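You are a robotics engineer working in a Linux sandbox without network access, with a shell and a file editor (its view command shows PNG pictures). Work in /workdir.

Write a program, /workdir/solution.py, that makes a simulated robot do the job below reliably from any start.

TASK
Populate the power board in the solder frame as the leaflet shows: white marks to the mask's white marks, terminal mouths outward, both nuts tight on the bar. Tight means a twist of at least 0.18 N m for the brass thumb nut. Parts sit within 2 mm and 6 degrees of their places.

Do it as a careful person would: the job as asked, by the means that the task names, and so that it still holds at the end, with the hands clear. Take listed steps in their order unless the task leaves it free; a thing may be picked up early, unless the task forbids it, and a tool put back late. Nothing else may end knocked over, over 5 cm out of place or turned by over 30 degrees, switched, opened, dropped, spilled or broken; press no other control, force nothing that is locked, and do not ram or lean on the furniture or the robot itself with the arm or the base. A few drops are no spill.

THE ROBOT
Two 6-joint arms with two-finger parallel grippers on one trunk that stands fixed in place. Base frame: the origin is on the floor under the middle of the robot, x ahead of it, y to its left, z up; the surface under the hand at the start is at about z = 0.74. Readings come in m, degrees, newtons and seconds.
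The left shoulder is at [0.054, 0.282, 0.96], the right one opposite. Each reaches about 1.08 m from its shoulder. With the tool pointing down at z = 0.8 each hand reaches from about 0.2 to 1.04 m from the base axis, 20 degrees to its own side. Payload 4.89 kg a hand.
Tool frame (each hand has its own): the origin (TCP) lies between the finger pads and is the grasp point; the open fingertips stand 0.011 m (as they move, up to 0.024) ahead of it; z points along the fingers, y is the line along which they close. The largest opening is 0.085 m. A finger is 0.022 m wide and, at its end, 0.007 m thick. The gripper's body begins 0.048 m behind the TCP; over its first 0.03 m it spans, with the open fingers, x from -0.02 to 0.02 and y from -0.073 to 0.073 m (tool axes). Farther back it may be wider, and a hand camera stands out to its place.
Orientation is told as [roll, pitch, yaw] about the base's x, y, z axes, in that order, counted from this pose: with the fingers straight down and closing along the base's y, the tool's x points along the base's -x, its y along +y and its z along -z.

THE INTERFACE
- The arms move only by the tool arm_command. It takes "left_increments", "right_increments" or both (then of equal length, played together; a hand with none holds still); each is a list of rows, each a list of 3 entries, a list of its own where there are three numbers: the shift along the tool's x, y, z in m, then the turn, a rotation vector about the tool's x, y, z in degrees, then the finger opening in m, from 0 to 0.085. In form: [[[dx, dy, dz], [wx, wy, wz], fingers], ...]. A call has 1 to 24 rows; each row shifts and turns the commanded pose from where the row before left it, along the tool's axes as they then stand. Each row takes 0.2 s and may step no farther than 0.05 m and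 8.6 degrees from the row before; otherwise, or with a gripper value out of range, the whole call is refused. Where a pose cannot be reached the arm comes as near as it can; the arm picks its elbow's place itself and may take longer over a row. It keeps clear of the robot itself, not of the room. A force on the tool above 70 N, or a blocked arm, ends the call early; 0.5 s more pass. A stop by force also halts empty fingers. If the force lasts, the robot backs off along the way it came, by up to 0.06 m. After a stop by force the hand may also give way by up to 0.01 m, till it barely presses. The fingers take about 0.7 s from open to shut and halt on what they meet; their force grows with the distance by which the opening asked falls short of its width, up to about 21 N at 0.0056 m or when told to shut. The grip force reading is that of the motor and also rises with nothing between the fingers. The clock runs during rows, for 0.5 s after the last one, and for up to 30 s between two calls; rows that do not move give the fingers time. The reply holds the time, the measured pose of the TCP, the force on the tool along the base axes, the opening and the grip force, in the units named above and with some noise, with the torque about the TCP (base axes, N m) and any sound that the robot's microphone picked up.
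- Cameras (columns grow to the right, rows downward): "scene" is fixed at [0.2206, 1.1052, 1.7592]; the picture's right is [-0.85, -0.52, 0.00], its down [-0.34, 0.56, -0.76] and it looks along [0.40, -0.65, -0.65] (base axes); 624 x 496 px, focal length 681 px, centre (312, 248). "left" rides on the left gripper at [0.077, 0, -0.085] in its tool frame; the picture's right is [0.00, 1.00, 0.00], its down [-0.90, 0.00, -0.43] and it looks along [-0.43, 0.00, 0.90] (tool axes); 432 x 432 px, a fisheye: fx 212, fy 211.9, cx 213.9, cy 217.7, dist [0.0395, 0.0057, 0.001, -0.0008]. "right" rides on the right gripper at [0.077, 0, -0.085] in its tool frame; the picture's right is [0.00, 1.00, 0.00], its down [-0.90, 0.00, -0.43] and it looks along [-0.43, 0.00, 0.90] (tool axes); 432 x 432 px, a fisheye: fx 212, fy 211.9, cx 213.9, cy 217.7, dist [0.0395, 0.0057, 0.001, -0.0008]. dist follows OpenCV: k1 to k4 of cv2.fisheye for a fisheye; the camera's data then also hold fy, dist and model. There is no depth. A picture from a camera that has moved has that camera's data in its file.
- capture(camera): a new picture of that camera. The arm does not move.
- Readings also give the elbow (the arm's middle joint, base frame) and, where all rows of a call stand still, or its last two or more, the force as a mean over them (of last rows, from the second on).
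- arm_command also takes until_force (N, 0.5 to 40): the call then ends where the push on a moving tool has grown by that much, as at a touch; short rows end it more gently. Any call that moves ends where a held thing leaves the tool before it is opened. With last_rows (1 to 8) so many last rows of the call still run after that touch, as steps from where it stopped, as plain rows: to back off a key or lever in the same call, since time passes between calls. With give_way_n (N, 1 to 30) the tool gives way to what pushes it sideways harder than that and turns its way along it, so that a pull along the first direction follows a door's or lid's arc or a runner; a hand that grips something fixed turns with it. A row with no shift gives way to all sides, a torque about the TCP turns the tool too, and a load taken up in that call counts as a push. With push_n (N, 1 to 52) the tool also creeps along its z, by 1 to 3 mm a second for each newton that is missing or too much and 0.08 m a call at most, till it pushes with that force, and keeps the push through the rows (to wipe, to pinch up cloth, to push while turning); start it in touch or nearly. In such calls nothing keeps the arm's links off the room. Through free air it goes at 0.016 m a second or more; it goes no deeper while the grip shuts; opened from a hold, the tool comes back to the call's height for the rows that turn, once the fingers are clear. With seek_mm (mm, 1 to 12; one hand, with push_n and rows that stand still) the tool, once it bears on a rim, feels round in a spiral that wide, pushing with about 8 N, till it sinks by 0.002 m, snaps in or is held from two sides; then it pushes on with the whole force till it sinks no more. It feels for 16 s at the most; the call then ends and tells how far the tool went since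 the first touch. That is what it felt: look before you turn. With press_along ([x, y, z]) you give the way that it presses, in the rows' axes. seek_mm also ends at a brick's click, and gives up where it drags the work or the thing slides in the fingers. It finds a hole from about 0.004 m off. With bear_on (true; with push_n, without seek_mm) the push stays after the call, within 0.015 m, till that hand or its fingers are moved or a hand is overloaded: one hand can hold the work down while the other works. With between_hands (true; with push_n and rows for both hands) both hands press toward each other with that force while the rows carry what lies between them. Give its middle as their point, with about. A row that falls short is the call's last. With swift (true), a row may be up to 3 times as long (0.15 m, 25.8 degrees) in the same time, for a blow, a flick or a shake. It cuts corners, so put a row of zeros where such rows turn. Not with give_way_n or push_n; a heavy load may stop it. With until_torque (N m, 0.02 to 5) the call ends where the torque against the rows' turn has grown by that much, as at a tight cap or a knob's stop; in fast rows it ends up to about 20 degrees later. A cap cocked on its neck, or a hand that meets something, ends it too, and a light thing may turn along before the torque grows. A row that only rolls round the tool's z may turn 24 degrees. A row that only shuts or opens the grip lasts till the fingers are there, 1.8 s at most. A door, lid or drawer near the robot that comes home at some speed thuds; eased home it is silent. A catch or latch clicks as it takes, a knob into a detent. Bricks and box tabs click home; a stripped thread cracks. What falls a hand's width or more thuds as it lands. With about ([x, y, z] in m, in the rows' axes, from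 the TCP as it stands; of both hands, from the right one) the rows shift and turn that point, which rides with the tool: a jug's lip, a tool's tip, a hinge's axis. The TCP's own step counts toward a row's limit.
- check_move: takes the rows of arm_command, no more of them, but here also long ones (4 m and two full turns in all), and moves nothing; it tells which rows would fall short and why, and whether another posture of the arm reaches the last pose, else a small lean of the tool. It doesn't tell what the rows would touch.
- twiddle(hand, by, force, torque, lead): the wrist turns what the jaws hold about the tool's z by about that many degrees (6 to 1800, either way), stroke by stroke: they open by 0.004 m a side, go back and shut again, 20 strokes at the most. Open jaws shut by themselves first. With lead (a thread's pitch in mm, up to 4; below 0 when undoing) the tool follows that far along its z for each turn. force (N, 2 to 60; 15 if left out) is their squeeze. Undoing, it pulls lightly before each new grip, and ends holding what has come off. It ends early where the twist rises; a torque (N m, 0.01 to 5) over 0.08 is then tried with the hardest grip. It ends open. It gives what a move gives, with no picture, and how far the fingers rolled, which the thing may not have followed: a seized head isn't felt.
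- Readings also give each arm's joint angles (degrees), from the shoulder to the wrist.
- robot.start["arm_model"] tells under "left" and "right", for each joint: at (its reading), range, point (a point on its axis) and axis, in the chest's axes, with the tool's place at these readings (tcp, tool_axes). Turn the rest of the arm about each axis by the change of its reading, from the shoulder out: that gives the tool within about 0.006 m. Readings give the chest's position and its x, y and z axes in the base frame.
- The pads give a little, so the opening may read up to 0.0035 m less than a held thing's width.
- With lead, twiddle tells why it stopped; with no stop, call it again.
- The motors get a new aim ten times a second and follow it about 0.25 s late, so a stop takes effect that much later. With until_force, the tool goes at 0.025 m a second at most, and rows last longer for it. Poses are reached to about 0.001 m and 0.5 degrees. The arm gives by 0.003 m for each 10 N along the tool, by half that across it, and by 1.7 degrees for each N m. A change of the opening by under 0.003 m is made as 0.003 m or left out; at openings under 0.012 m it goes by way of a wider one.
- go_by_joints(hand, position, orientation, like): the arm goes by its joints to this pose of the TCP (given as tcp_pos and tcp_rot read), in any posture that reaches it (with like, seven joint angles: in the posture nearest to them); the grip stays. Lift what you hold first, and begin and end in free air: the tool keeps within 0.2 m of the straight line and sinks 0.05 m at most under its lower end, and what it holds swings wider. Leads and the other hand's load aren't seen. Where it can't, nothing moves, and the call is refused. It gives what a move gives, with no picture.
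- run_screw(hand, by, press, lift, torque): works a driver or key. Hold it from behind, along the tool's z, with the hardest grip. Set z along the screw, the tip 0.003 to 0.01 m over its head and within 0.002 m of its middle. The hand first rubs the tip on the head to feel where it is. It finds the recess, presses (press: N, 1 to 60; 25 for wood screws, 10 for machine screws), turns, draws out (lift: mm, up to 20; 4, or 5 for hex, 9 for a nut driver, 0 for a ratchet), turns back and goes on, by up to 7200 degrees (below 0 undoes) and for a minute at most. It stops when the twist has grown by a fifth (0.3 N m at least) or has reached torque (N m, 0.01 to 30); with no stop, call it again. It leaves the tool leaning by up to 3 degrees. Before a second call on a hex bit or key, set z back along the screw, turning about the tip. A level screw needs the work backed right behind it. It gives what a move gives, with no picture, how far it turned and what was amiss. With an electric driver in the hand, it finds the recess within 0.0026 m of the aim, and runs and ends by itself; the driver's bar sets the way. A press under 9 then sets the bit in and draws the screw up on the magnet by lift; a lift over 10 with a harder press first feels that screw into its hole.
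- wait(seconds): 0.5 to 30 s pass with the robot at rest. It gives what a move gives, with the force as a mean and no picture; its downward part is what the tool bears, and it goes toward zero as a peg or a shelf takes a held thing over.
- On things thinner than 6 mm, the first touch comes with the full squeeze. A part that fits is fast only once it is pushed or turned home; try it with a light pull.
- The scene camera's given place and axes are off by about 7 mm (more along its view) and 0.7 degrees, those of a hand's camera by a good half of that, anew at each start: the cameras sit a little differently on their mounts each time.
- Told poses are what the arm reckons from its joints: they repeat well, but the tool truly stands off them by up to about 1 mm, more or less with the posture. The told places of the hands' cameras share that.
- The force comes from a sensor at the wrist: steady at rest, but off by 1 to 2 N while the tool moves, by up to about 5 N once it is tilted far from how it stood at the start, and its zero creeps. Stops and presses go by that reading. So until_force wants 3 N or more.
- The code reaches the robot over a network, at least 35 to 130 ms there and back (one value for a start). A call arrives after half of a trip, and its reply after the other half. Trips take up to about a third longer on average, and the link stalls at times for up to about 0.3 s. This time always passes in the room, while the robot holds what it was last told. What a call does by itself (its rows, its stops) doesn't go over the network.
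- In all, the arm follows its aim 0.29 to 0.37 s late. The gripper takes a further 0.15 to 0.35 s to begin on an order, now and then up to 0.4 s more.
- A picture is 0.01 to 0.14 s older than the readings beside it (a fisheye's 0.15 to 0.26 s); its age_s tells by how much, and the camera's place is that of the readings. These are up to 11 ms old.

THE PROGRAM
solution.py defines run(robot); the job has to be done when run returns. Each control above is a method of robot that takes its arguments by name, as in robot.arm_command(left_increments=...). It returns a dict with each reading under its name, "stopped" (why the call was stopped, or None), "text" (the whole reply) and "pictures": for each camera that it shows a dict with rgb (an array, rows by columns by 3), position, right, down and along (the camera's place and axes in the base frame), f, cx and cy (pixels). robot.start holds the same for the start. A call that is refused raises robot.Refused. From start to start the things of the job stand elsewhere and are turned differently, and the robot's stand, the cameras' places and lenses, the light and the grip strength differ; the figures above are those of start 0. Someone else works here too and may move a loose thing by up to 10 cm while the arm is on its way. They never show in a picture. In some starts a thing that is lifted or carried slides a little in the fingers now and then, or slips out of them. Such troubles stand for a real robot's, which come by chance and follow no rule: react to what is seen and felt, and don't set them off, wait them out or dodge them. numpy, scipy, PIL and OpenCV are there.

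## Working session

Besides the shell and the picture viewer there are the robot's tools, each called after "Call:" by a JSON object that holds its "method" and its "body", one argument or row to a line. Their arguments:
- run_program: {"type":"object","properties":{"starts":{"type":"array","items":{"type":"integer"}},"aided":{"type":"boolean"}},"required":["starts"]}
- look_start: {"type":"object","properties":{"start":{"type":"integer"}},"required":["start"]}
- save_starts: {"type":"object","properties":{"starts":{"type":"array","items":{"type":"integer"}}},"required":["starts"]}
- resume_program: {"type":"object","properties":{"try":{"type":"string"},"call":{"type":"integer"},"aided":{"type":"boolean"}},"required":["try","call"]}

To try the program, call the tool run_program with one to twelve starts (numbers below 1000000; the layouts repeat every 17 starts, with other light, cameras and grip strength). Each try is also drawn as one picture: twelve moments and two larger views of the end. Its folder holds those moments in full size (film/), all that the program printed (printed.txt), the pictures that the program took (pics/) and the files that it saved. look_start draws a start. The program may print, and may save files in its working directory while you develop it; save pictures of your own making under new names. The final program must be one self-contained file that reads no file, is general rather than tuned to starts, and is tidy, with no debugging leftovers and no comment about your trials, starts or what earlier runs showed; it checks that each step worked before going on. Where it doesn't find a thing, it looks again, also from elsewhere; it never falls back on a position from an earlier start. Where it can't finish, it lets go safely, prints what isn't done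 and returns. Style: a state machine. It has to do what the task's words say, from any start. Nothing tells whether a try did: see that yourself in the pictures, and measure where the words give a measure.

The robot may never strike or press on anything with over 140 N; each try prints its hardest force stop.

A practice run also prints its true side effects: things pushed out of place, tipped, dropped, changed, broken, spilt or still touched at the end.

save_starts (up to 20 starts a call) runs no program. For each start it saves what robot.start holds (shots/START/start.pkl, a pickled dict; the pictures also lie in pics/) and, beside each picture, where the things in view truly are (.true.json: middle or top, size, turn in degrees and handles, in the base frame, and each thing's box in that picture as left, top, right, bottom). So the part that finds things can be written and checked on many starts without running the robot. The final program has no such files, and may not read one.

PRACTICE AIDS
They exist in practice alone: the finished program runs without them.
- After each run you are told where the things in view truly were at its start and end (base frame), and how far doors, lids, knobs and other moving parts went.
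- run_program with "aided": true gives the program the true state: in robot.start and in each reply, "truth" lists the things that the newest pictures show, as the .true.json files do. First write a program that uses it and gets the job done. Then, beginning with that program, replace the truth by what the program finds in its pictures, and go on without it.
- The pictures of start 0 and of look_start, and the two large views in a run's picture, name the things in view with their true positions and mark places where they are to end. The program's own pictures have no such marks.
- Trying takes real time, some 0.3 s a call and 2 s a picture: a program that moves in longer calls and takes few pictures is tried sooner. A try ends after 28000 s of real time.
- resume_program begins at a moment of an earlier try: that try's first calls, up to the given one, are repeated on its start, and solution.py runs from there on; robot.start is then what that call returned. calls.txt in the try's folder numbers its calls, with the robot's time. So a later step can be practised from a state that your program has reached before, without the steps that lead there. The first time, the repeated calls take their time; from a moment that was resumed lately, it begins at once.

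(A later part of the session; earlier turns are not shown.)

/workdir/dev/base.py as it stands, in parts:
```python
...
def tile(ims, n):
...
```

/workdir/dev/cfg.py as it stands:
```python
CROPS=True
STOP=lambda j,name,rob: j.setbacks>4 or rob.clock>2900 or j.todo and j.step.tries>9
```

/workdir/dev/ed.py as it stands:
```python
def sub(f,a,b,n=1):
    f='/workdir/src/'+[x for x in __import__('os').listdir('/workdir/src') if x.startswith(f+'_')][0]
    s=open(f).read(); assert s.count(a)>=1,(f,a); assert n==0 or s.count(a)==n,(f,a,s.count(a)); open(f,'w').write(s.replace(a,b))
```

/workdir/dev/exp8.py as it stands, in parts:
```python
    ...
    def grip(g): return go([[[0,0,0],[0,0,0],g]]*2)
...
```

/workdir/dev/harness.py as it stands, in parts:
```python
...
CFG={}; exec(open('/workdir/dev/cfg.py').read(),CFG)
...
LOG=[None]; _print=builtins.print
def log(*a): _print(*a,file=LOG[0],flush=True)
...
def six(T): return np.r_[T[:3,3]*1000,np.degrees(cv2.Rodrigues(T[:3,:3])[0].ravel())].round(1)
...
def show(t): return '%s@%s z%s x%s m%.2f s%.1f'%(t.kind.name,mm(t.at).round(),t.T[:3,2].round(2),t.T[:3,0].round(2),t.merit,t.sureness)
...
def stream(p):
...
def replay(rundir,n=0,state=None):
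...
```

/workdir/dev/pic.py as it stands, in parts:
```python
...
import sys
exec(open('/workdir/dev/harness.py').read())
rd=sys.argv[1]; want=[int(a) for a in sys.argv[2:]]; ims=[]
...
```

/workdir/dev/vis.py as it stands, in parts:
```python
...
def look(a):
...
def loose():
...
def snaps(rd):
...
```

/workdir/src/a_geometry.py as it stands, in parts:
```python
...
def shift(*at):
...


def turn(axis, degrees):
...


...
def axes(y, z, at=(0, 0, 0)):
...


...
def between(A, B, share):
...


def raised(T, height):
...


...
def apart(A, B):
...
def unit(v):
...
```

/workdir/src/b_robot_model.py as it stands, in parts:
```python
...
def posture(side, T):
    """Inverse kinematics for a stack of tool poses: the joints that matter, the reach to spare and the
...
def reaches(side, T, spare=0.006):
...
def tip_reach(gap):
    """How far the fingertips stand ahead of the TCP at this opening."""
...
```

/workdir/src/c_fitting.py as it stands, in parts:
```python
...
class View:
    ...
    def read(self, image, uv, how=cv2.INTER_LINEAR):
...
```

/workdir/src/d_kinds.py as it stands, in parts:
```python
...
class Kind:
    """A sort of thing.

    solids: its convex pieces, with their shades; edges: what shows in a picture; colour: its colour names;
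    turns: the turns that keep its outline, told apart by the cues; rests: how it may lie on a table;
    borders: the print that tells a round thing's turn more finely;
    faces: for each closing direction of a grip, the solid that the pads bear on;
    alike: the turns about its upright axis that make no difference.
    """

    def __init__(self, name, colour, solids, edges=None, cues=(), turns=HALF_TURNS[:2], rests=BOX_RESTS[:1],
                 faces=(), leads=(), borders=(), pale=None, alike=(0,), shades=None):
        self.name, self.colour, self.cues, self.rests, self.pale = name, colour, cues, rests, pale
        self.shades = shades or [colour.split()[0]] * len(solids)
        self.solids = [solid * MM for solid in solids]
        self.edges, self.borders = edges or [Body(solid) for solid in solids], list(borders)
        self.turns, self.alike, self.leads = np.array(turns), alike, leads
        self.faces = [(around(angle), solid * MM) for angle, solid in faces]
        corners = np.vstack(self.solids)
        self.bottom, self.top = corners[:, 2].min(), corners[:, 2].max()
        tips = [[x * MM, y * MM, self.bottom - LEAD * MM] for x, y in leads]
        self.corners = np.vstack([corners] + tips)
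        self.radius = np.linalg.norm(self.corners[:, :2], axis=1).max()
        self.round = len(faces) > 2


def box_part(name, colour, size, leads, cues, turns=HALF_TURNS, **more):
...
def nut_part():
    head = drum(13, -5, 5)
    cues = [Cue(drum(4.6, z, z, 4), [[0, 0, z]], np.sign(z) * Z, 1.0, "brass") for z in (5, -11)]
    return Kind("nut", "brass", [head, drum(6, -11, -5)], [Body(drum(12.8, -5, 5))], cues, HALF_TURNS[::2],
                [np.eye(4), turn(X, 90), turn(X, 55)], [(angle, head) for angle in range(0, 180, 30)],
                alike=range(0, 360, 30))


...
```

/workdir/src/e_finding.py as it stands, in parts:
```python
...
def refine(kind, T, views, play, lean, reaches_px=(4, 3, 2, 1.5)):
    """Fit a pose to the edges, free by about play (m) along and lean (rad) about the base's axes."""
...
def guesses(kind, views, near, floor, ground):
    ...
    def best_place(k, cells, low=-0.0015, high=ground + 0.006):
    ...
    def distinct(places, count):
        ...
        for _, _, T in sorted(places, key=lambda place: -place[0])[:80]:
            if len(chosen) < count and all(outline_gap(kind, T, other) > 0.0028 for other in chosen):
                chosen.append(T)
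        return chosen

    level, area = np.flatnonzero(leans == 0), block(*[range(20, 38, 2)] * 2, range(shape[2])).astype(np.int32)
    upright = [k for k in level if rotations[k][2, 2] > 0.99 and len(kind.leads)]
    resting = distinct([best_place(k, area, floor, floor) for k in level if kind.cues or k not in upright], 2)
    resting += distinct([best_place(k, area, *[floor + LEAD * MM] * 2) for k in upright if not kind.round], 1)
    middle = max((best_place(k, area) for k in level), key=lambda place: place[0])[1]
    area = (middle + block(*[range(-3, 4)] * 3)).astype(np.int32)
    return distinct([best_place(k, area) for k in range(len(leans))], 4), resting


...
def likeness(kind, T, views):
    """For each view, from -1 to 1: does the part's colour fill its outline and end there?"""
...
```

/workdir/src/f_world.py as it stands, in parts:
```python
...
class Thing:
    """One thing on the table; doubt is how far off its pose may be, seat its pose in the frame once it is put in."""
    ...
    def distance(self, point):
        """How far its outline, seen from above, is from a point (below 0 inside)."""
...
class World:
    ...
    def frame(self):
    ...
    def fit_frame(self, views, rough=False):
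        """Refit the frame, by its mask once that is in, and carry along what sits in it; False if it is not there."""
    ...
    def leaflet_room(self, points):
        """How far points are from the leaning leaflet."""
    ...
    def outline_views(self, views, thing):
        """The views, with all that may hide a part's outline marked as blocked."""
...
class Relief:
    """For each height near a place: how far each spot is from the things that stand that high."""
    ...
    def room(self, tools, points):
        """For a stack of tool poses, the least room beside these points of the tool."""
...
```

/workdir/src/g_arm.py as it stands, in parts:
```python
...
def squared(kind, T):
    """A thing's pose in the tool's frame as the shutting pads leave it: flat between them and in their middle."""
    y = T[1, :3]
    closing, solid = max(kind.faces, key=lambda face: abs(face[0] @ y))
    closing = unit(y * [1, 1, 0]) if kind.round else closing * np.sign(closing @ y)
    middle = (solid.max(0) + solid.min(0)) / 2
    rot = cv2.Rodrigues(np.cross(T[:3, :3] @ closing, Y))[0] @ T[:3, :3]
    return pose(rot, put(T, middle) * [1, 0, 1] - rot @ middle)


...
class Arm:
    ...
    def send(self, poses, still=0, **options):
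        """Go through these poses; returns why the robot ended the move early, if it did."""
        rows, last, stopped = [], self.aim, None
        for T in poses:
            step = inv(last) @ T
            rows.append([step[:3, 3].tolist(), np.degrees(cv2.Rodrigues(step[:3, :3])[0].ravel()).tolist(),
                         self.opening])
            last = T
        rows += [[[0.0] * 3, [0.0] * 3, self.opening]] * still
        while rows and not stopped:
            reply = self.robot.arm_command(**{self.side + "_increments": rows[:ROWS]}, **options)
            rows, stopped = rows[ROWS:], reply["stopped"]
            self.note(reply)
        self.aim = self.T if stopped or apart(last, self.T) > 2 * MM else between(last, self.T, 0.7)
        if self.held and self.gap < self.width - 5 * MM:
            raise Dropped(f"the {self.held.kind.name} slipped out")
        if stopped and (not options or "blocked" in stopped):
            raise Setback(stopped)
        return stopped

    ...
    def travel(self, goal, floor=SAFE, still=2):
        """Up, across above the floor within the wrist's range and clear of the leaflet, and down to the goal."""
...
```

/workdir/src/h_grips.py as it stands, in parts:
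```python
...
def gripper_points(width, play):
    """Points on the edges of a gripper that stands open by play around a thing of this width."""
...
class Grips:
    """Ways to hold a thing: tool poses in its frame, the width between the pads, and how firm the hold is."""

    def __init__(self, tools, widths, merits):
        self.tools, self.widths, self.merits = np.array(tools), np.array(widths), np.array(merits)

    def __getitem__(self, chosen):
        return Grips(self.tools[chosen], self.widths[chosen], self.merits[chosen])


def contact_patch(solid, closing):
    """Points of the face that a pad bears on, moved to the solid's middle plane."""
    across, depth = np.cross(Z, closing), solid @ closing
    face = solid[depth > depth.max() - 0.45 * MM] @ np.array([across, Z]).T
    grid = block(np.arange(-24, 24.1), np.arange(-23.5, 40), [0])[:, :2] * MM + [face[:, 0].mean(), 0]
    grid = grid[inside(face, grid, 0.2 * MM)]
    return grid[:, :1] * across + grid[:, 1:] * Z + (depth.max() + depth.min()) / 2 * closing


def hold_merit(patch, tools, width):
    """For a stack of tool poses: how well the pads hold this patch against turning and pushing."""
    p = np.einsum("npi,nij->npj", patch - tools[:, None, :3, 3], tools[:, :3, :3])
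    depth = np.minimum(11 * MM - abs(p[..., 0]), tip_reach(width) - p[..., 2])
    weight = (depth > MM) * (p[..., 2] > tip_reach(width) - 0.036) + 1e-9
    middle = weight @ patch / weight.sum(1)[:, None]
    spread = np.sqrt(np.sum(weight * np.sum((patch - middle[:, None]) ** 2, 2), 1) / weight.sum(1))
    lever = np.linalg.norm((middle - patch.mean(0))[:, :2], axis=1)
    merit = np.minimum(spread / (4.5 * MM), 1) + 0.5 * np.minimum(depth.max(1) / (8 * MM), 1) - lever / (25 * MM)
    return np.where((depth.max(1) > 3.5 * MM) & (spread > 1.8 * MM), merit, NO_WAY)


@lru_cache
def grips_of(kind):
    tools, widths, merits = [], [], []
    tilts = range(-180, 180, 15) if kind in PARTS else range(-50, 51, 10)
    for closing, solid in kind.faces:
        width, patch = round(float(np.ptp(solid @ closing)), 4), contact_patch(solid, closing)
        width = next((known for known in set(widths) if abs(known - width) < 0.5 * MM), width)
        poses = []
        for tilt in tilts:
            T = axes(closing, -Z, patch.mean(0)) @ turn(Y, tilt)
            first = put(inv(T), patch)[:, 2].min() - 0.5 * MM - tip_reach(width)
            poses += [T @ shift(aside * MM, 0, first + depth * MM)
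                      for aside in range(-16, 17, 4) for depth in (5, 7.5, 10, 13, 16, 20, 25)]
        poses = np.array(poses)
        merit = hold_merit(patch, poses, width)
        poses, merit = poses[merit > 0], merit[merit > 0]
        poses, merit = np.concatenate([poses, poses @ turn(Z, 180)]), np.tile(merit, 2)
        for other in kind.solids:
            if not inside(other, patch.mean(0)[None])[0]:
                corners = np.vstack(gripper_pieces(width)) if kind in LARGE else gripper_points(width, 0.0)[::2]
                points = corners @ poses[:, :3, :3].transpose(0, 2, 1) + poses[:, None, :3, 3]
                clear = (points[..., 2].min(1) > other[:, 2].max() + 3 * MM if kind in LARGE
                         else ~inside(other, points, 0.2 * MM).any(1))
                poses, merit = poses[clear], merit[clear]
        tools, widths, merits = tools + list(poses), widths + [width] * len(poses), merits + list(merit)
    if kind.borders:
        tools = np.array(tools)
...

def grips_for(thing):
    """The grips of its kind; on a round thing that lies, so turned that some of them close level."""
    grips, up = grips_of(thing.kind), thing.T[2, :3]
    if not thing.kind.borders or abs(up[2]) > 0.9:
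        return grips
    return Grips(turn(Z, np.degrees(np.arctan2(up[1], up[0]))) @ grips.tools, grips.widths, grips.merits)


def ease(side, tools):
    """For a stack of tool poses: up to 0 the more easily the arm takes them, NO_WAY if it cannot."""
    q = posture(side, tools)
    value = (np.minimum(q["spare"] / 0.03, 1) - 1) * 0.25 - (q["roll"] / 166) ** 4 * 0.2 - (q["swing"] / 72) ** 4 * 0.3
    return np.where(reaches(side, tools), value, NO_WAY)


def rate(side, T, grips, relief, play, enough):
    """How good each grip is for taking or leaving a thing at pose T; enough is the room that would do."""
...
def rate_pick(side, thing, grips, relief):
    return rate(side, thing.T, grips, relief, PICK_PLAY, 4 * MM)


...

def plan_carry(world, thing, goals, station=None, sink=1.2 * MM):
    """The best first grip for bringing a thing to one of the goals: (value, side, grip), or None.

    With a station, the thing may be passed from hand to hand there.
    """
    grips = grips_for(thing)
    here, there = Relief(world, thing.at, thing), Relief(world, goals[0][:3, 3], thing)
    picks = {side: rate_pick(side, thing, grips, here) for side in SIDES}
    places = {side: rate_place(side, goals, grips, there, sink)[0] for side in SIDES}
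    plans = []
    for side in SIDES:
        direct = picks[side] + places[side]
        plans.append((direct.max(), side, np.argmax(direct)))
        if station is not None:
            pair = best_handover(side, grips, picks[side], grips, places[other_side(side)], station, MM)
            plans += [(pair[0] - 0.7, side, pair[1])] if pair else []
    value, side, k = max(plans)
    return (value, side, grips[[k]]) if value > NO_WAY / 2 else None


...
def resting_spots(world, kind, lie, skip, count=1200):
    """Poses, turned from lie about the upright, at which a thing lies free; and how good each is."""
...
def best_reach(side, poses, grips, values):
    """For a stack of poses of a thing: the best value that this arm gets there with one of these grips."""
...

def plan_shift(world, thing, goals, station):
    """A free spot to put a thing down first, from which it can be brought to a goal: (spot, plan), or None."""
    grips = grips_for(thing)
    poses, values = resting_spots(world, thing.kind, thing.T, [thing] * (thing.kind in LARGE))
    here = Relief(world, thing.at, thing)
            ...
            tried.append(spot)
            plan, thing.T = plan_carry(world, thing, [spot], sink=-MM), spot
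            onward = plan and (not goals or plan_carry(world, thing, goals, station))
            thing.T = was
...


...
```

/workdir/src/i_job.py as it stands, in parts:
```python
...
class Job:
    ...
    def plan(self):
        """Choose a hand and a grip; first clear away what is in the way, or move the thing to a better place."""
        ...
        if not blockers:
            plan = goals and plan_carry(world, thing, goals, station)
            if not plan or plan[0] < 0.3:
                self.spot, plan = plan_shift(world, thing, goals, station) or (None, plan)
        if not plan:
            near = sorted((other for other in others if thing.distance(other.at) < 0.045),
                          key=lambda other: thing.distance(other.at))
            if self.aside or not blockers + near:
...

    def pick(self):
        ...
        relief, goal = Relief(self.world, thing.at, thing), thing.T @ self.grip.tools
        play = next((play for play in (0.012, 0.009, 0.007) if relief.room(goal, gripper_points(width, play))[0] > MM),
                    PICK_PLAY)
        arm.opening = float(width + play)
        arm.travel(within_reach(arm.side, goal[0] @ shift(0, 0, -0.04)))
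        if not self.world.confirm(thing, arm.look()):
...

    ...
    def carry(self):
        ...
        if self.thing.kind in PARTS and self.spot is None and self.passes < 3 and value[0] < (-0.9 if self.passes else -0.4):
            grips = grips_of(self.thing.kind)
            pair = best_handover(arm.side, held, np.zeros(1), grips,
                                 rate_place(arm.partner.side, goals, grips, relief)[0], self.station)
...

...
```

View /workdir/v/a.png

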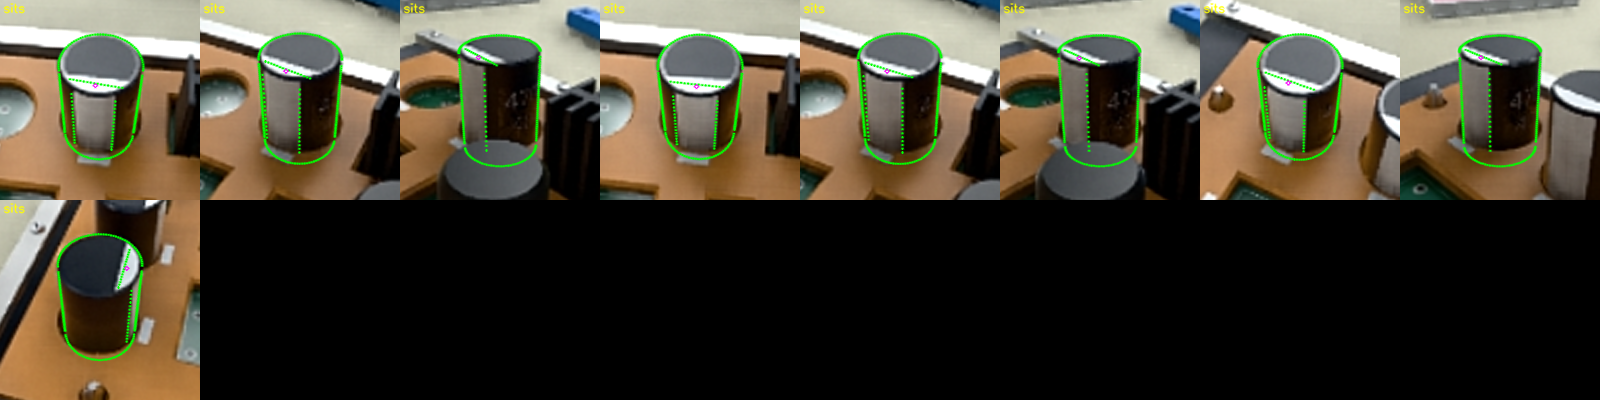

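```bash
cd /workdir; cat > dev/t20.py <<'E'
# presence statistics of the upright hypothesis in CHECK states: seated part vs. empty windows
import sys
sys.argv=sys.argv; src=open('/workdir/dev/vis.py').read().split("if __name__")[0]; exec(src)
loose(); CFG['CROPS']=False
from collections import defaultdict
POS,NEG=defaultdict(list),defaultdict(list)
def upright(w,t,views):
    o=w.outline_views(views,t); T,share=refine(t.kind,t.T,o,(0.3*MM,0.3*MM,2*MM),0.02,(6,4,3,2,1.5))
    return share,likeness(t.kind,T,o).mean(),(T[2,3]-t.T[2,3])*1000
for rd in sys.argv[1:]:
    for k,s,get in snaps(rd):
        if s!='check': continue
        j=get(); w=j.world; t=j.thing
        if t.kind in LARGE: continue
        vs=[]
        try:
            while True: vs.append(j.arms['left'].look())
        except Stop: pass
        for group in ([vs[:1],vs[1:]] if len(vs)==4 else [vs]):
            w.fit_frame(group); t.T=w.frame.T@j.goal
            POS[t.kind.name,len(group)].append(upright(w,t,group))
            for st in j.todo[1:]:
                if st.kind in PARTS and st.kind is not NUT and apart(st.seat,j.goal)<.06:
                    NEG[st.kind.name,len(group)].append(upright(w,Thing(st.kind,w.frame.T@st.seat),group))
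for name,D in (('pos',POS),('neg',NEG)):
    for k in sorted(D):
        a=np.array(D[k]); _print(name,k,len(a),'share',np.percentile(a[:,0],[0,50,100]).round(2),'like',np.percentile(a[:,1],[0,50,100]).round(2),'dz',np.percentile(a[:,2],[0,50,100]).round(1))
E
time python dev/t20.py 021_start{0,1,2,4,5,6} 020_start{0,1,2,4,5,6}
```

```text
pos ('choke', 1) 10 share [0.29 0.55 0.72] like [-0.18  0.06  0.26] dz [-1.4 -0.4  1.6]
pos ('choke', 3) 6 share [0.48 0.51 0.65] like [0.16 0.2  0.31] dz [-1.  -0.2  0.5]
pos ('film capacitor', 1) 10 share [0.   0.74 0.98] like [0.28 0.89 1.15] dz [-1.7  0.3  2.8]
pos ('film capacitor', 3) 8 share [0.74 0.84 0.94] like [0.75 0.88 0.94] dz [-0.9 -0.2  0.3]
pos ('large capacitor', 3) 15 share [0.74 0.78 0.88] like [0.33 0.6  0.67] dz [-0.2  0.6  1. ]
pos ('nut', 1) 6 share [0.73 0.85 0.92] like [0.8  0.86 0.95] dz [-2.6 -1.1 -0.8]
pos ('nut', 3) 2 share [0.8  0.85 0.91] like [0.59 0.74 0.89] dz [-1.8 -1.6 -1.4]
pos ('purple capacitor', 3) 11 share [0.63 0.72 0.79] like [0.59 0.65 0.8 ] dz [-0.4  0.5  1.5]
pos ('relay', 1) 8 share [0.48 0.74 0.96] like [0.63 0.72 0.86] dz [-1.3 -0.9  1.9]
pos ('relay', 3) 2 share [0.73 0.8  0.88] like [0.67 0.71 0.75] dz [0.  0.1 0.1]
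pos ('terminal', 3) 9 share [0.84 0.87 0.92] like [0.7  0.8  0.94] dz [-0.5  0.1  0.4]
pos ('transformer', 1) 5 share [0.74 0.87 0.91] like [0.85 0.96 0.98] dz [-1.6 -1.1 -0.7]
neg ('film capacitor', 1) 10 share [0.14 0.48 0.55] like [-0.2   0.02  0.39] dz [-1.4 -0.1  1.3]
neg ('film capacitor', 3) 15 share [0.11 0.27 0.34] like [-0.05  0.17  0.33] dz [-2.6 -0.9  2.5]
neg ('large capacitor', 3) 9 share [0.18 0.27 0.34] like [-0.08  0.01  0.03] dz [-3.6  0.1  3.5]
neg ('purple capacitor', 1) 25 share [0.11 0.24 0.39] like [-0.24  0.06  0.48] dz [-3.1 -0.2  4.1]
neg ('purple capacitor', 3) 23 share [0.14 0.18 0.25] like [-0.08  0.1   0.25] dz [-2.9 -0.1  2.7]
neg ('relay', 1) 9 share [0.09 0.22 0.51] like [-0.16  0.19  0.42] dz [-2.5  0.   4.8]
neg ('relay', 3) 19 share [0.15 0.3  0.53] like [-0.26  0.05  0.22] dz [-4.1  0.9  4.8]
neg ('terminal', 1) 5 share [0.49 0.56 0.85] like [0.   0.46 0.57] dz [-3.4  1.9  4.3]
neg ('terminal', 3) 11 share [0.13 0.19 0.3 ] like [0.1  0.2  0.36] dz [-8.9 -0.3  1. ]
neg ('transformer', 1) 5 share [0.26 0.44 0.54] like [-0.2   0.42  0.58] dz [-4.3 -2.4  0.1]
neg ('transformer', 3) 18 share [0.08 0.23 0.35] like [-0.06  0.16  0.23] dz [-1.5  0.3  4.2]
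real	0m38.570s
user	0m33.885s
sys	0m4.851s
```

```bash
cd /workdir; cp -r src /tmp/src_021; cat > /tmp/e1.py <<'E'
exec(open('/workdir/dev/ed.py').read())
# ---- arm: no trimming of the aim while the fingers bear on something fixed
sub('g','''        self.aim = self.T if stopped or apart(last, self.T) > 2 * MM else between(last, self.T, 0.7)
''','''        if stopped or len(poses) and (self.opening or self.held):
            last = self.T if stopped or apart(last, self.T) > 2 * MM else between(last, self.T, 0.7)
        self.aim = last
''')
sub('g','''        """Go through these poses; returns why the robot ended the move early, if it did."""''',
'''        """Go through these poses; returns why the robot ended the move early, if it did.

        The next move starts from the pose that was reached, unless the fingers may have drawn the tool aside.
        """''')
# ---- kinds
sub('d','''        self.round = len(faces) > 2
''','''        self.round = len(faces) > 2
        self.ends = [(Z, self.corners)] if tips and cues else []
''')
sub('d','''    faces: for each closing direction of a grip, the solid that the pads bear on;
''','''    faces: for each closing direction of a grip, the solid that the pads bear on (ends: the same for top and leads);
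''')
sub('d','[np.eye(4), turn(X, 90), turn(X, 55)], [(angle','[turn(X, angle) for angle in (0, 180, 90, 55)], [(angle')
sub('g','''    closing, solid = max(kind.faces, key=lambda face: abs(face[0] @ y))
    closing = unit(y * [1, 1, 0]) if kind.round else closing * np.sign(closing @ y)''',
'''    closing, solid = max(kind.faces + kind.ends, key=lambda face: abs(face[0] @ y))
    closing = unit(y * [1, 1, 0]) if kind.round and not closing[2] else closing * np.sign(closing @ y)''')
# ---- guesses: a round part standing on an end is always tried
sub('e','''    resting += distinct([best_place(k, area, *[floor + LEAD * MM] * 2) for k in upright if not kind.round], 1)
''','''    resting += distinct([best_place(k, area, *[floor + LEAD * MM] * 2) for k in upright if not kind.round], 1)
    resting += [best_place(k, area, floor, floor)[2] for k in level if kind is NUT and abs(rotations[k][2, 2]) > 0.99]
''')
# ---- endwise grips
sub('h','''def contact_patch(solid, closing):
    """Points of the face that a pad bears on, moved to the solid's middle plane."""
    across, depth = np.cross(Z, closing), solid @ closing
    face = solid[depth > depth.max() - 0.45 * MM] @ np.array([across, Z]).T''','''def contact_patch(solid, closing, up):
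    """Points of the face that a pad bears on, moved to the solid's middle plane."""
    across, depth = np.cross(up, closing), solid @ closing
    face = solid[depth > depth.max() - 0.45 * MM] @ np.array([across, up]).T''')
sub('h','grid[:, 1:] * Z + (depth','grid[:, 1:] * up + (depth')
sub('h','''def hold_merit(patch, tools, width):
    """For a stack of tool poses: how well the pads hold this patch against turning and pushing."""
    p = np.einsum("npi,nij->npj", patch - tools[:, None, :3, 3], tools[:, :3, :3])
    depth = np.minimum(11 * MM - abs(p[..., 0]), tip_reach(width) - p[..., 2])
    weight = (depth > MM) * (p[..., 2] > tip_reach(width) - 0.036) + 1e-9
''','''def pad_depth(points, tools, width):
    """For a stack of tool poses: how far within the pads' outline these points lie."""
    p = np.einsum("npi,nij->npj", points - tools[:, None, :3, 3], tools[:, :3, :3])
    behind = tip_reach(width) - p[..., 2]
    return np.minimum.reduce([11 * MM - abs(p[..., 0]), behind, 37 * MM - behind])


def hold_merit(patch, tools, width):
    """For a stack of tool poses: how well the pads hold this patch against turning and pushing."""
    depth = pad_depth(patch, tools, width)
    weight = (depth > MM) + 1e-9
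''')
sub('h','''def grips_of(kind):
    tools, widths, merits = [], [], []
    tilts = range(-180, 180, 15) if kind in PARTS else range(-50, 51, 10)
    for closing, solid in kind.faces:
        width, patch = round(float(np.ptp(solid @ closing)), 4), contact_patch(solid, closing)''',
'''def grips_of(kind, endwise=False):
    """The grips on a kind's sides, or those on its top and its leads."""
    tools, widths, merits, up = [], [], [], Y if endwise else Z
    tilts = range(-180, 180, 15) if kind in PARTS else range(-50, 51, 10)
    for closing, solid in kind.ends if endwise else kind.faces:
        width, patch = round(float(np.ptp(solid @ closing)), 4), contact_patch(solid, closing, up)''')
sub('h','T = axes(closing, -Z, patch.mean(0))','T = axes(closing, -up, patch.mean(0))')
sub('h','''        merit = hold_merit(patch, poses, width)
''','''        merit = hold_merit(patch, poses, width)
        if endwise:
            leads = np.array([[x, y, 0] for x, y in kind.leads]) * MM * (not kind.round)
            merit[pad_depth(leads, poses, width).max(1) < 2.5 * MM] = NO_WAY
''')
sub('h','''def grips_for(thing):''','''def grips_for(thing, endwise=False):''')
sub('h','grips, up = grips_of(thing.kind), thing.T[2, :3]','grips, up = grips_of(thing.kind, endwise), thing.T[2, :3]')
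sub('h','''def plan_carry(world, thing, goals, station=None, sink=1.2 * MM):''','''def plan_carry(world, thing, goals, station=None, sink=1.2 * MM, endwise=False):''')
sub('h','''    grips = grips_for(thing)
    here, there =''','''    grips = grips_for(thing, endwise)
    here, there =''')
sub('h','def plan_shift(world, thing, goals, station):','def plan_shift(world, thing, goals, station, endwise=False):')
sub('h','''    grips = grips_for(thing)
    poses, values = resting''','''    grips = grips_for(thing, endwise)
    poses, values = resting''')
sub('h','plan_carry(world, thing, [spot], sink=-MM), spot','plan_carry(world, thing, [spot], None, -MM, endwise), spot')
sub('i','''        if not plan:
            near = sorted(''','''            if not plan and thing.kind.ends:
                self.spot, plan = plan_shift(world, thing, goals, station, endwise=True) or (None, None)
        if not plan:
            near = sorted(''')
sub('i','grips = grips_of(self.thing.kind)\n','grips = grips_of(self.thing.kind, False)\n')
sub('h','def grips_of(kind, endwise=False):','def grips_of(kind, endwise):')
E
python /tmp/e1.py; cat > dev/t21.py <<'E'
exec(open('/workdir/dev/harness.py').read()); LOG[0]=sys.stdout
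S=[(k,s) for k,s,b in stream('/workdir/runs/021_start4/snaps.pkl') if s=='plan' and k>500]
for k,s in S[0:1]+S[4:6]:
    j=replay('021_start4',k,'plan'); t0=time.time(); log(show(j.thing)); log(j.plan(),time.time()-t0)
    if j.spot is not None: log(six(j.thing.T@j.grip.tools[0]),six(j.grip.tools[0]),posture(j.arm.side,j.thing.T@j.grip.tools[0])['spare'])
    g=grips_for(j.thing,True); R=Relief(j.world,j.thing.at,j.thing)
    for side in SIDES: v=rate_pick(side,j.thing,g,R); log(side,len(v),(v>-50).sum(),v.max())
E
python dev/t21.py
```

```text
purple capacitor@[1029.   -8.  749.] z[-0.08 -1.   -0.04] x[ 1.   -0.08 -0.02] m1.51 s0.5
#504 t0 PLAN purple capacitor
choose 2.944248914718628
left 960 0 -97.67355102069745
right 960 0 -97.67355102069745
purple capacitor@[1029.   -7.  749.] z[-0.17 -0.98  0.03] x[ 0.98 -0.17 -0.01] m1.49 s0.5
#606 t0 PLAN purple capacitor
choose 1.9880988597869873
left 960 0 -97.6708895217493
right 960 0 -97.6708895217493
purple capacitor@[1029.   -8.  749.] z[-0.06 -1.   -0.05] x[ 1.   -0.06 -0.02] m1.39 s0.2
#625 t0 PLAN purple capacitor
choose 1.6453649997711182
left 960 0 -97.68572779289468
right 960 0 -97.68572779289468
```

```bash
cd /workdir; cat > dev/t21.py <<'E'
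exec(open('/workdir/dev/harness.py').read()); LOG[0]=sys.stdout
j=replay('021_start4',504,'plan'); t=j.thing; w=j.world
log('leaflet',six(w.leaflet),'frame',six(w.frame.T)); log([show(x) for x in w.things if x.distance(t.at)<.1 and x is not t])
for e in (False,True):
  g=grips_for(t,e); tools=t.T@g.tools; tl=np.degrees(np.arccos(-tools[:,2,2]))
  for side in SIDES:
    ok=reaches(side,tools)&reaches(side,raised(tools,.03))&(tl<75); log(e,side,'reach',ok.sum(),np.unique(tl[ok].round())[:8])
    if ok.any():
        pts=gripper_points(g.widths[0],PICK_PLAY); P=pts@tools[ok][:,:3,:3].transpose(0,2,1)+tools[ok][:,None,:3,3]
        low=(P[...,2].min(1)-TABLE)*1000; lf=w.leaflet_room(P).min(1)*1000; room=Relief(w,t.at,t).room(tools[ok],pts)*1000
        for i in np.argsort(-low)[:6]: log('  tilt %.0f low %.1f leaflet %.0f room %.1f merit %.2f'%(tl[ok][i],low[i],lf[i],room[i],g.merits[ok][i]),tools[ok][i][:3,2],tools[ok][i][:3,0])
E
python dev/t21.py
```

```text
leaflet [1101.  197.  740.    0.    0.  -86.] frame [892.6 147.7 741.1   0.1   0.2 -90.8]
['frame@[893. 148. 741.] z[ 0. -0.  1.] x[-0.01 -1.   -0.  ] m1.00 s0.0', 'mask@[893. 148. 754.] z[ 0. -0.  1.] x[-0.01 -1.   -0.  ] m1.00 s9.0', 'board@[893. 148. 750.] z[ 0. -0.  1.] x[-0.01 -1.   -0.  ] m1.00 s9.0']
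False left reach 186 [45. 46. 51.]
  tilt 46 low -5.6 leaflet 81 room -12.0 merit 0.89 [ 0.662 -0.289 -0.692] [-0.262 -0.954  0.148]
  tilt 46 low -5.6 leaflet 81 room -12.0 merit 0.89 [ 0.662 -0.289 -0.692] [ 0.262  0.954 -0.148]
  tilt 45 low -5.6 leaflet 79 room -12.0 merit 0.68 [ 0.707 -0.032 -0.707] [0.082 0.996 0.036]
  tilt 45 low -5.6 leaflet 79 room -12.0 merit 0.68 [ 0.707 -0.032 -0.707] [-0.082 -0.996 -0.036]
  tilt 45 low -5.7 leaflet 80 room -12.0 merit 0.92 [ 0.707 -0.032 -0.707] [-0.082 -0.996 -0.036]
  tilt 45 low -5.7 leaflet 80 room -12.0 merit 0.92 [ 0.707 -0.032 -0.707] [0.082 0.996 0.036]
False right reach 242 [34. 43. 45. 48. 54.]
  tilt 43 low -3.0 leaflet 76 room -12.0 merit 0.58 [ 0.475  0.49  -0.731] [ 0.18  -0.867 -0.464]
  tilt 43 low -3.0 leaflet 76 room -12.0 merit 0.58 [ 0.475  0.49  -0.731] [-0.18   0.867  0.464]
  tilt 34 low -3.3 leaflet 80 room -12.0 merit 0.89 [ 0.505  0.249 -0.827] [ 0.051 -0.965 -0.259]
  tilt 34 low -3.3 leaflet 80 room -12.0 merit 0.89 [ 0.505  0.249 -0.827] [-0.051  0.965  0.259]
  tilt 54 low -3.8 leaflet 78 room -12.0 merit 0.57 [ 0.412  0.698 -0.586] [-0.296  0.711  0.638]
  tilt 54 low -3.8 leaflet 78 room -12.0 merit 0.57 [ 0.412  0.698 -0.586] [ 0.296 -0.711 -0.638]
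True left reach 3 [45.]
  tilt 45 low -4.9 leaflet 81 room -12.0 merit 1.23 [ 0.707 -0.032 -0.707] [-0.703  0.084 -0.707]
  tilt 45 low -7.8 leaflet 83 room -12.0 merit 1.19 [ 0.707 -0.032 -0.707] [-0.703  0.084 -0.707]
  tilt 45 low -9.9 leaflet 79 room -12.0 merit 1.22 [ 0.707 -0.032 -0.707] [-0.703  0.084 -0.707]
True right reach 4 [45.]
  tilt 45 low -4.9 leaflet 81 room -12.0 merit 1.23 [ 0.707 -0.032 -0.707] [ 0.703 -0.084  0.707]
  tilt 45 low -4.9 leaflet 81 room -12.0 merit 1.23 [ 0.707 -0.032 -0.707] [-0.703  0.084 -0.707]
  tilt 45 low -7.8 leaflet 83 room -12.0 merit 1.19 [ 0.707 -0.032 -0.707] [ 0.703 -0.084  0.707]
  tilt 45 low -7.8 leaflet 83 room -12.0 merit 1.19 [ 0.707 -0.032 -0.707] [-0.703  0.084 -0.707]
```

```bash
cd /workdir; cat > dev/t22.py <<'E'
exec(open('/workdir/dev/harness.py').read()); LOG[0]=sys.stdout
j=replay('021_start4',504,'plan'); t=j.thing; w=j.world
R=Relief(w,t.at,t)
for e in (False,True):
  g=grips_for(t,e); W=g.widths[0]
  for off in (0,8,16,24):
   for side in SIDES:
    tools=np.concatenate([t.T@g.tools@shift(0,s*off*MM,0) for s in(1,-1)]); mer=np.tile(g.merits,2); tl=np.degrees(np.arccos(-tools[:,2,2]))
    ok=reaches(side,tools)&(tl<60)
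    if ok.any():
        gaps=np.linspace(W,min(W+2*off*MM+.008,.085),4)
        pts=np.vstack([gripper_points(x,0.0) for x in gaps]); P=pts@tools[ok][:,:3,:3].transpose(0,2,1)+tools[ok][:,None,:3,3]
        low=(P[...,2].min(1)-TABLE)*1000; room=R.room(tools[ok],pts)*1000
        for i in np.argsort(-low)[:2]: log(e,off,side,'  tilt %.0f low %.1f room %.1f merit %.2f'%(tl[ok][i],low[i],room[i],mer[ok][i]),tools[ok][i][:3,2],tools[ok][i][:3,1])
E
python dev/t22.py
```

```text
False 0 left   tilt 46 low -6.4 room -12.0 merit 0.89 [ 0.662 -0.289 -0.692] [ 0.703 -0.084  0.707]
False 0 left   tilt 46 low -6.4 room -12.0 merit 0.89 [ 0.662 -0.289 -0.692] [ 0.703 -0.084  0.707]
False 0 right   tilt 43 low -3.4 room -12.0 merit 0.58 [ 0.475  0.49  -0.731] [ 0.862 -0.089  0.5  ]
False 0 right   tilt 43 low -3.4 room -12.0 merit 0.58 [ 0.475  0.49  -0.731] [ 0.862 -0.089  0.5  ]
False 8 left   tilt 45 low -5.2 room -12.0 merit 0.68 [ 0.707 -0.032 -0.707] [-0.703  0.084 -0.707]
False 8 left   tilt 45 low -5.2 room -12.0 merit 0.68 [ 0.707 -0.032 -0.707] [ 0.703 -0.084  0.707]
False 8 right   tilt 43 low -3.4 room -12.0 merit 0.75 [ 0.475  0.49  -0.731] [ 0.862 -0.089  0.5  ]
False 8 right   tilt 43 low -3.4 room -12.0 merit 0.75 [ 0.475  0.49  -0.731] [-0.862  0.089 -0.5  ]
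False 16 left   tilt 46 low -3.2 room -12.0 merit 0.89 [ 0.662 -0.289 -0.692] [ 0.703 -0.084  0.707]
False 16 left   tilt 46 low -3.2 room -12.0 merit 0.89 [ 0.662 -0.289 -0.692] [-0.703  0.084 -0.707]
False 16 right   tilt 43 low -3.2 room -12.0 merit 0.59 [ 0.475  0.49  -0.731] [ 0.862 -0.089  0.5  ]
False 16 right   tilt 43 low -3.2 room -12.0 merit 0.59 [ 0.475  0.49  -0.731] [-0.862  0.089 -0.5  ]
False 24 left   tilt 46 low -0.1 room -12.0 merit 0.89 [ 0.662 -0.289 -0.692] [-0.703  0.084 -0.707]
False 24 left   tilt 46 low -0.1 room -12.0 merit 0.89 [ 0.662 -0.289 -0.692] [ 0.703 -0.084  0.707]
False 24 right   tilt 48 low -0.4 room -12.0 merit 0.59 [ 0.704  0.227 -0.673] [-0.703  0.084 -0.707]
False 24 right   tilt 48 low -0.4 room -12.0 merit 0.59 [ 0.704  0.227 -0.673] [ 0.703 -0.084  0.707]
True 0 left   tilt 45 low -4.9 room -12.0 merit 1.23 [ 0.707 -0.032 -0.707] [0.082 0.996 0.036]
True 0 left   tilt 45 low -4.9 room -12.0 merit 1.23 [ 0.707 -0.032 -0.707] [0.082 0.996 0.036]
True 0 right   tilt 45 low -4.9 room -12.0 merit 1.23 [ 0.707 -0.032 -0.707] [-0.082 -0.996 -0.036]
True 0 right   tilt 45 low -4.9 room -12.0 merit 1.23 [ 0.707 -0.032 -0.707] [0.082 0.996 0.036]
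True 8 left   tilt 45 low 1.1 room 2.3 merit 1.23 [ 0.707 -0.032 -0.707] [0.082 0.996 0.036]
True 8 left   tilt 45 low -1.7 room -12.0 merit 1.25 [ 0.707 -0.032 -0.707] [0.082 0.996 0.036]
True 8 right   tilt 45 low 0.5 room -12.0 merit 1.23 [ 0.707 -0.032 -0.707] [-0.082 -0.996 -0.036]
True 8 right   tilt 45 low 0.5 room -12.0 merit 1.23 [ 0.707 -0.032 -0.707] [0.082 0.996 0.036]
True 16 left   tilt 45 low 4.2 room -0.2 merit 1.19 [ 0.707 -0.032 -0.707] [0.082 0.996 0.036]
True 16 left   tilt 45 low 1.4 room -0.2 merit 1.23 [ 0.707 -0.032 -0.707] [0.082 0.996 0.036]
True 16 right   tilt 45 low 3.0 room 12.0 merit 1.19 [ 0.707 -0.032 -0.707] [-0.082 -0.996 -0.036]
True 16 right   tilt 45 low 3.0 room 12.0 merit 1.19 [ 0.707 -0.032 -0.707] [0.082 0.996 0.036]
True 24 left   tilt 45 low 4.5 room -0.2 merit 1.19 [ 0.707 -0.032 -0.707] [0.082 0.996 0.036]
True 24 left   tilt 45 low 2.4 room -0.2 merit 1.22 [ 0.707 -0.032 -0.707] [0.082 0.996 0.036]
True 24 right   tilt 45 low 2.8 room 12.0 merit 1.19 [ 0.707 -0.032 -0.707] [-0.082 -0.996 -0.036]
True 24 right   tilt 45 low 2.8 room 12.0 merit 1.19 [ 0.707 -0.032 -0.707] [0.082 0.996 0.036]
```

```bash
cd /workdir; cat > /tmp/e2.py <<'E'
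exec(open('/workdir/dev/ed.py').read())
sub('h','''    """Ways to hold a thing: tool poses in its frame, the width between the pads, and how firm the hold is."""

    def __init__(self, tools, widths, merits):
        self.tools, self.widths, self.merits = np.array(tools), np.array(widths), np.array(merits)

    def __getitem__(self, chosen):
        return Grips(self.tools[chosen], self.widths[chosen], self.merits[chosen])
''','''    """Ways to hold a thing: tool poses in its frame, the width between the pads, and how firm the hold is.

    With rake, the tool stands that far off the thing's middle, and the shutting fingers draw the thing in.
    """

    def __init__(self, tools, widths, merits, rake=0.0):
        self.tools, self.widths, self.merits, self.rake = np.array(tools), np.array(widths), np.array(merits), rake

    def __getitem__(self, chosen):
        return Grips(self.tools[chosen], self.widths[chosen], self.merits[chosen], self.rake)

    def raking(self, rake):
        return Grips(np.concatenate([self.tools @ shift(0, way * rake, 0) for way in (1, -1)]),
                     np.tile(self.widths, 2), np.tile(self.merits, 2), rake)
''')
sub('h','''def ease(side, tools):''','''def last_resorts(thing):
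    """Sets of grips for a part that no plain grip can take: by its ends, and raking it in."""
    sides, ends = grips_for(thing), [grips_for(thing, True)] if thing.kind.ends else []
    return ends + [grips.raking(rake * MM) for rake in (10, 19) for grips in [sides] + ends]


def ease(side, tools):''')
sub('h','''    return rate(side, thing.T, grips, relief, PICK_PLAY, 4 * MM)''','''    return np.min([rate(side, thing.T, grips, relief, PICK_PLAY + more, 4 * MM)
                   for more in {0.0, grips.rake, 2 * grips.rake}], 0)''')
sub('h','def plan_carry(world, thing, goals, station=None, sink=1.2 * MM, endwise=False):','def plan_carry(world, thing, grips, goals, station=None, sink=1.2 * MM):')
sub('h','''    grips = grips_for(thing, endwise)
    here, there =''','''    here, there =''')
sub('h','def plan_shift(world, thing, goals, station, endwise=False):','def plan_shift(world, thing, grips, goals, station):')
sub('h','''    grips = grips_for(thing, endwise)
    poses, values = resting_spots(world, thing.kind, thing.T, [thing] * (thing.kind in LARGE))
    here = Relief(world, thing.at, thing)
    values = values + np.maximum(*(best_reach(side, poses, grips, rate_pick(side, thing, grips, here))
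                                   for side in SIDES))
''','''    here = Relief(world, thing.at, thing)
    picks = {side: rate_pick(side, thing, grips, here) for side in SIDES}
    if max(values.max() for values in picks.values()) < NO_WAY / 2:
        return None
    poses, values = resting_spots(world, thing.kind, thing.T, [thing] * (thing.kind in LARGE))
    values = values + np.maximum(*(best_reach(side, poses, grips, picks[side]) for side in SIDES))
''')
sub('h','plan_carry(world, thing, [spot], None, -MM, endwise), spot','plan_carry(world, thing, grips, [spot], sink=-MM), spot')
sub('h','plan_carry(world, thing, goals, station))','plan_carry(world, thing, grips_for(thing), goals, station))')
sub('i','''            plan = goals and plan_carry(world, thing, goals, station)
            if not plan or plan[0] < 0.3:
                self.spot, plan = plan_shift(world, thing, goals, station) or (None, plan)
            if not plan and thing.kind.ends:
                self.spot, plan = plan_shift(world, thing, goals, station, endwise=True) or (None, None)
''','''            plan = goals and plan_carry(world, thing, grips_for(thing), goals, station)
            if not plan or plan[0] < 0.3:
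                self.spot, plan = plan_shift(world, thing, grips_for(thing), goals, station) or (None, plan)
            for grips in last_resorts(thing) if thing.kind in PARTS and not plan else ():
                self.spot, plan = (self.spot, plan) if plan else plan_shift(world, thing, grips, [], None) or (None, None)
''')
sub('i','''        play = next((play for play in (0.012, 0.009, 0.007) if relief.room(goal, gripper_points(width, play))[0] > MM),
                    PICK_PLAY)
''','''        plays = np.array([0.012, 0.009, 0.007, PICK_PLAY]) + 2 * self.grip.rake
        play = next((play for play in plays if relief.room(goal, gripper_points(width, play))[0] > MM), plays[-1])
''')
sub('i','''        arm.opening = float(width + play)
        arm.travel(within''','''        arm.opening = float(min(width + play, WIDEST))
        arm.travel(within''')
E
python /tmp/e2.py; cat > dev/t21.py <<'E'
exec(open('/workdir/dev/harness.py').read()); LOG[0]=sys.stdout
S=[(k,s) for k,s,b in stream('/workdir/runs/021_start4/snaps.pkl') if s=='plan' and k>500]
for k,s in S[:3]+S[4:]:
    j=replay('021_start4',k,'plan'); t0=time.time(); r=j.plan(); log(r,'%.1f'%(time.time()-t0), j.grip.rake, j.spot is not None and posture(j.arm.side,j.thing.T@j.grip.tools[0])['spare'])
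E
python dev/t21.py
```

```text
#504 t0 PLAN purple capacitor
    plan right tilt 45 w [31.5] merit [1.19] spot [760.  -10.  749.5]
pick 6.5 0.019 0.009811275166502376
#521 t0 PLAN purple capacitor
    plan left tilt 45 w [31.5] merit [1.22] spot [760.  -10.  749.6]
pick 4.8 0.0 0.007037601418819928
#540 t0 PLAN purple capacitorTraceback (most recent call last):
  File "/workdir/dev/t21.py", line 4, in <module>
    j=replay('021_start4',k,'plan'); t0=time.time(); r=j.plan(); log(r,'%.1f'%(time.time()-t0), j.grip.rake, j.spot is not None and posture(j.arm.side,j.thing.T@j.grip.tools[0])['spare'])
                                                       ~~~~~~^^
  File "<string>", line 88, in g
  File "<string>", line 59, in g
  File "/workdir/src/i_job.py", line 233, in plan
    self.use(self.arms[plan[1]])
    ~~~~~~~~^^^^^^^^^^^^^^^^^^^^
  File "/workdir/src/i_job.py", line 68, in use
    arm.partner.park()
    ~~~~~~~~~~~~~~~~^^
  File "/workdir/src/g_arm.py", line 186, in park
    self.travel(self.rest, still=0)
    ~~~~~~~~~~~^^^^^^^^^^^^^^^^^^^^
  File "/workdir/src/g_arm.py", line 172, in travel
    self.follow([goal], still=2)
    ~~~~~~~~~~~^^^^^^^^^^^^^^^^^
  File "/workdir/src/g_arm.py", line 110, in follow
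    return self.send(poses, **options)
           ~~~~~~~~~^^^^^^^^^^^^^^^^^^
  File "/workdir/src/g_arm.py", line 92, in send
    reply = self.robot.arm_command(**{self.side + "_increments": rows[:ROWS]}, **options)
  File "<string>", line 46, in <lambda>
  File "<string>", line 34, in call
Stop: diverged at 542
```

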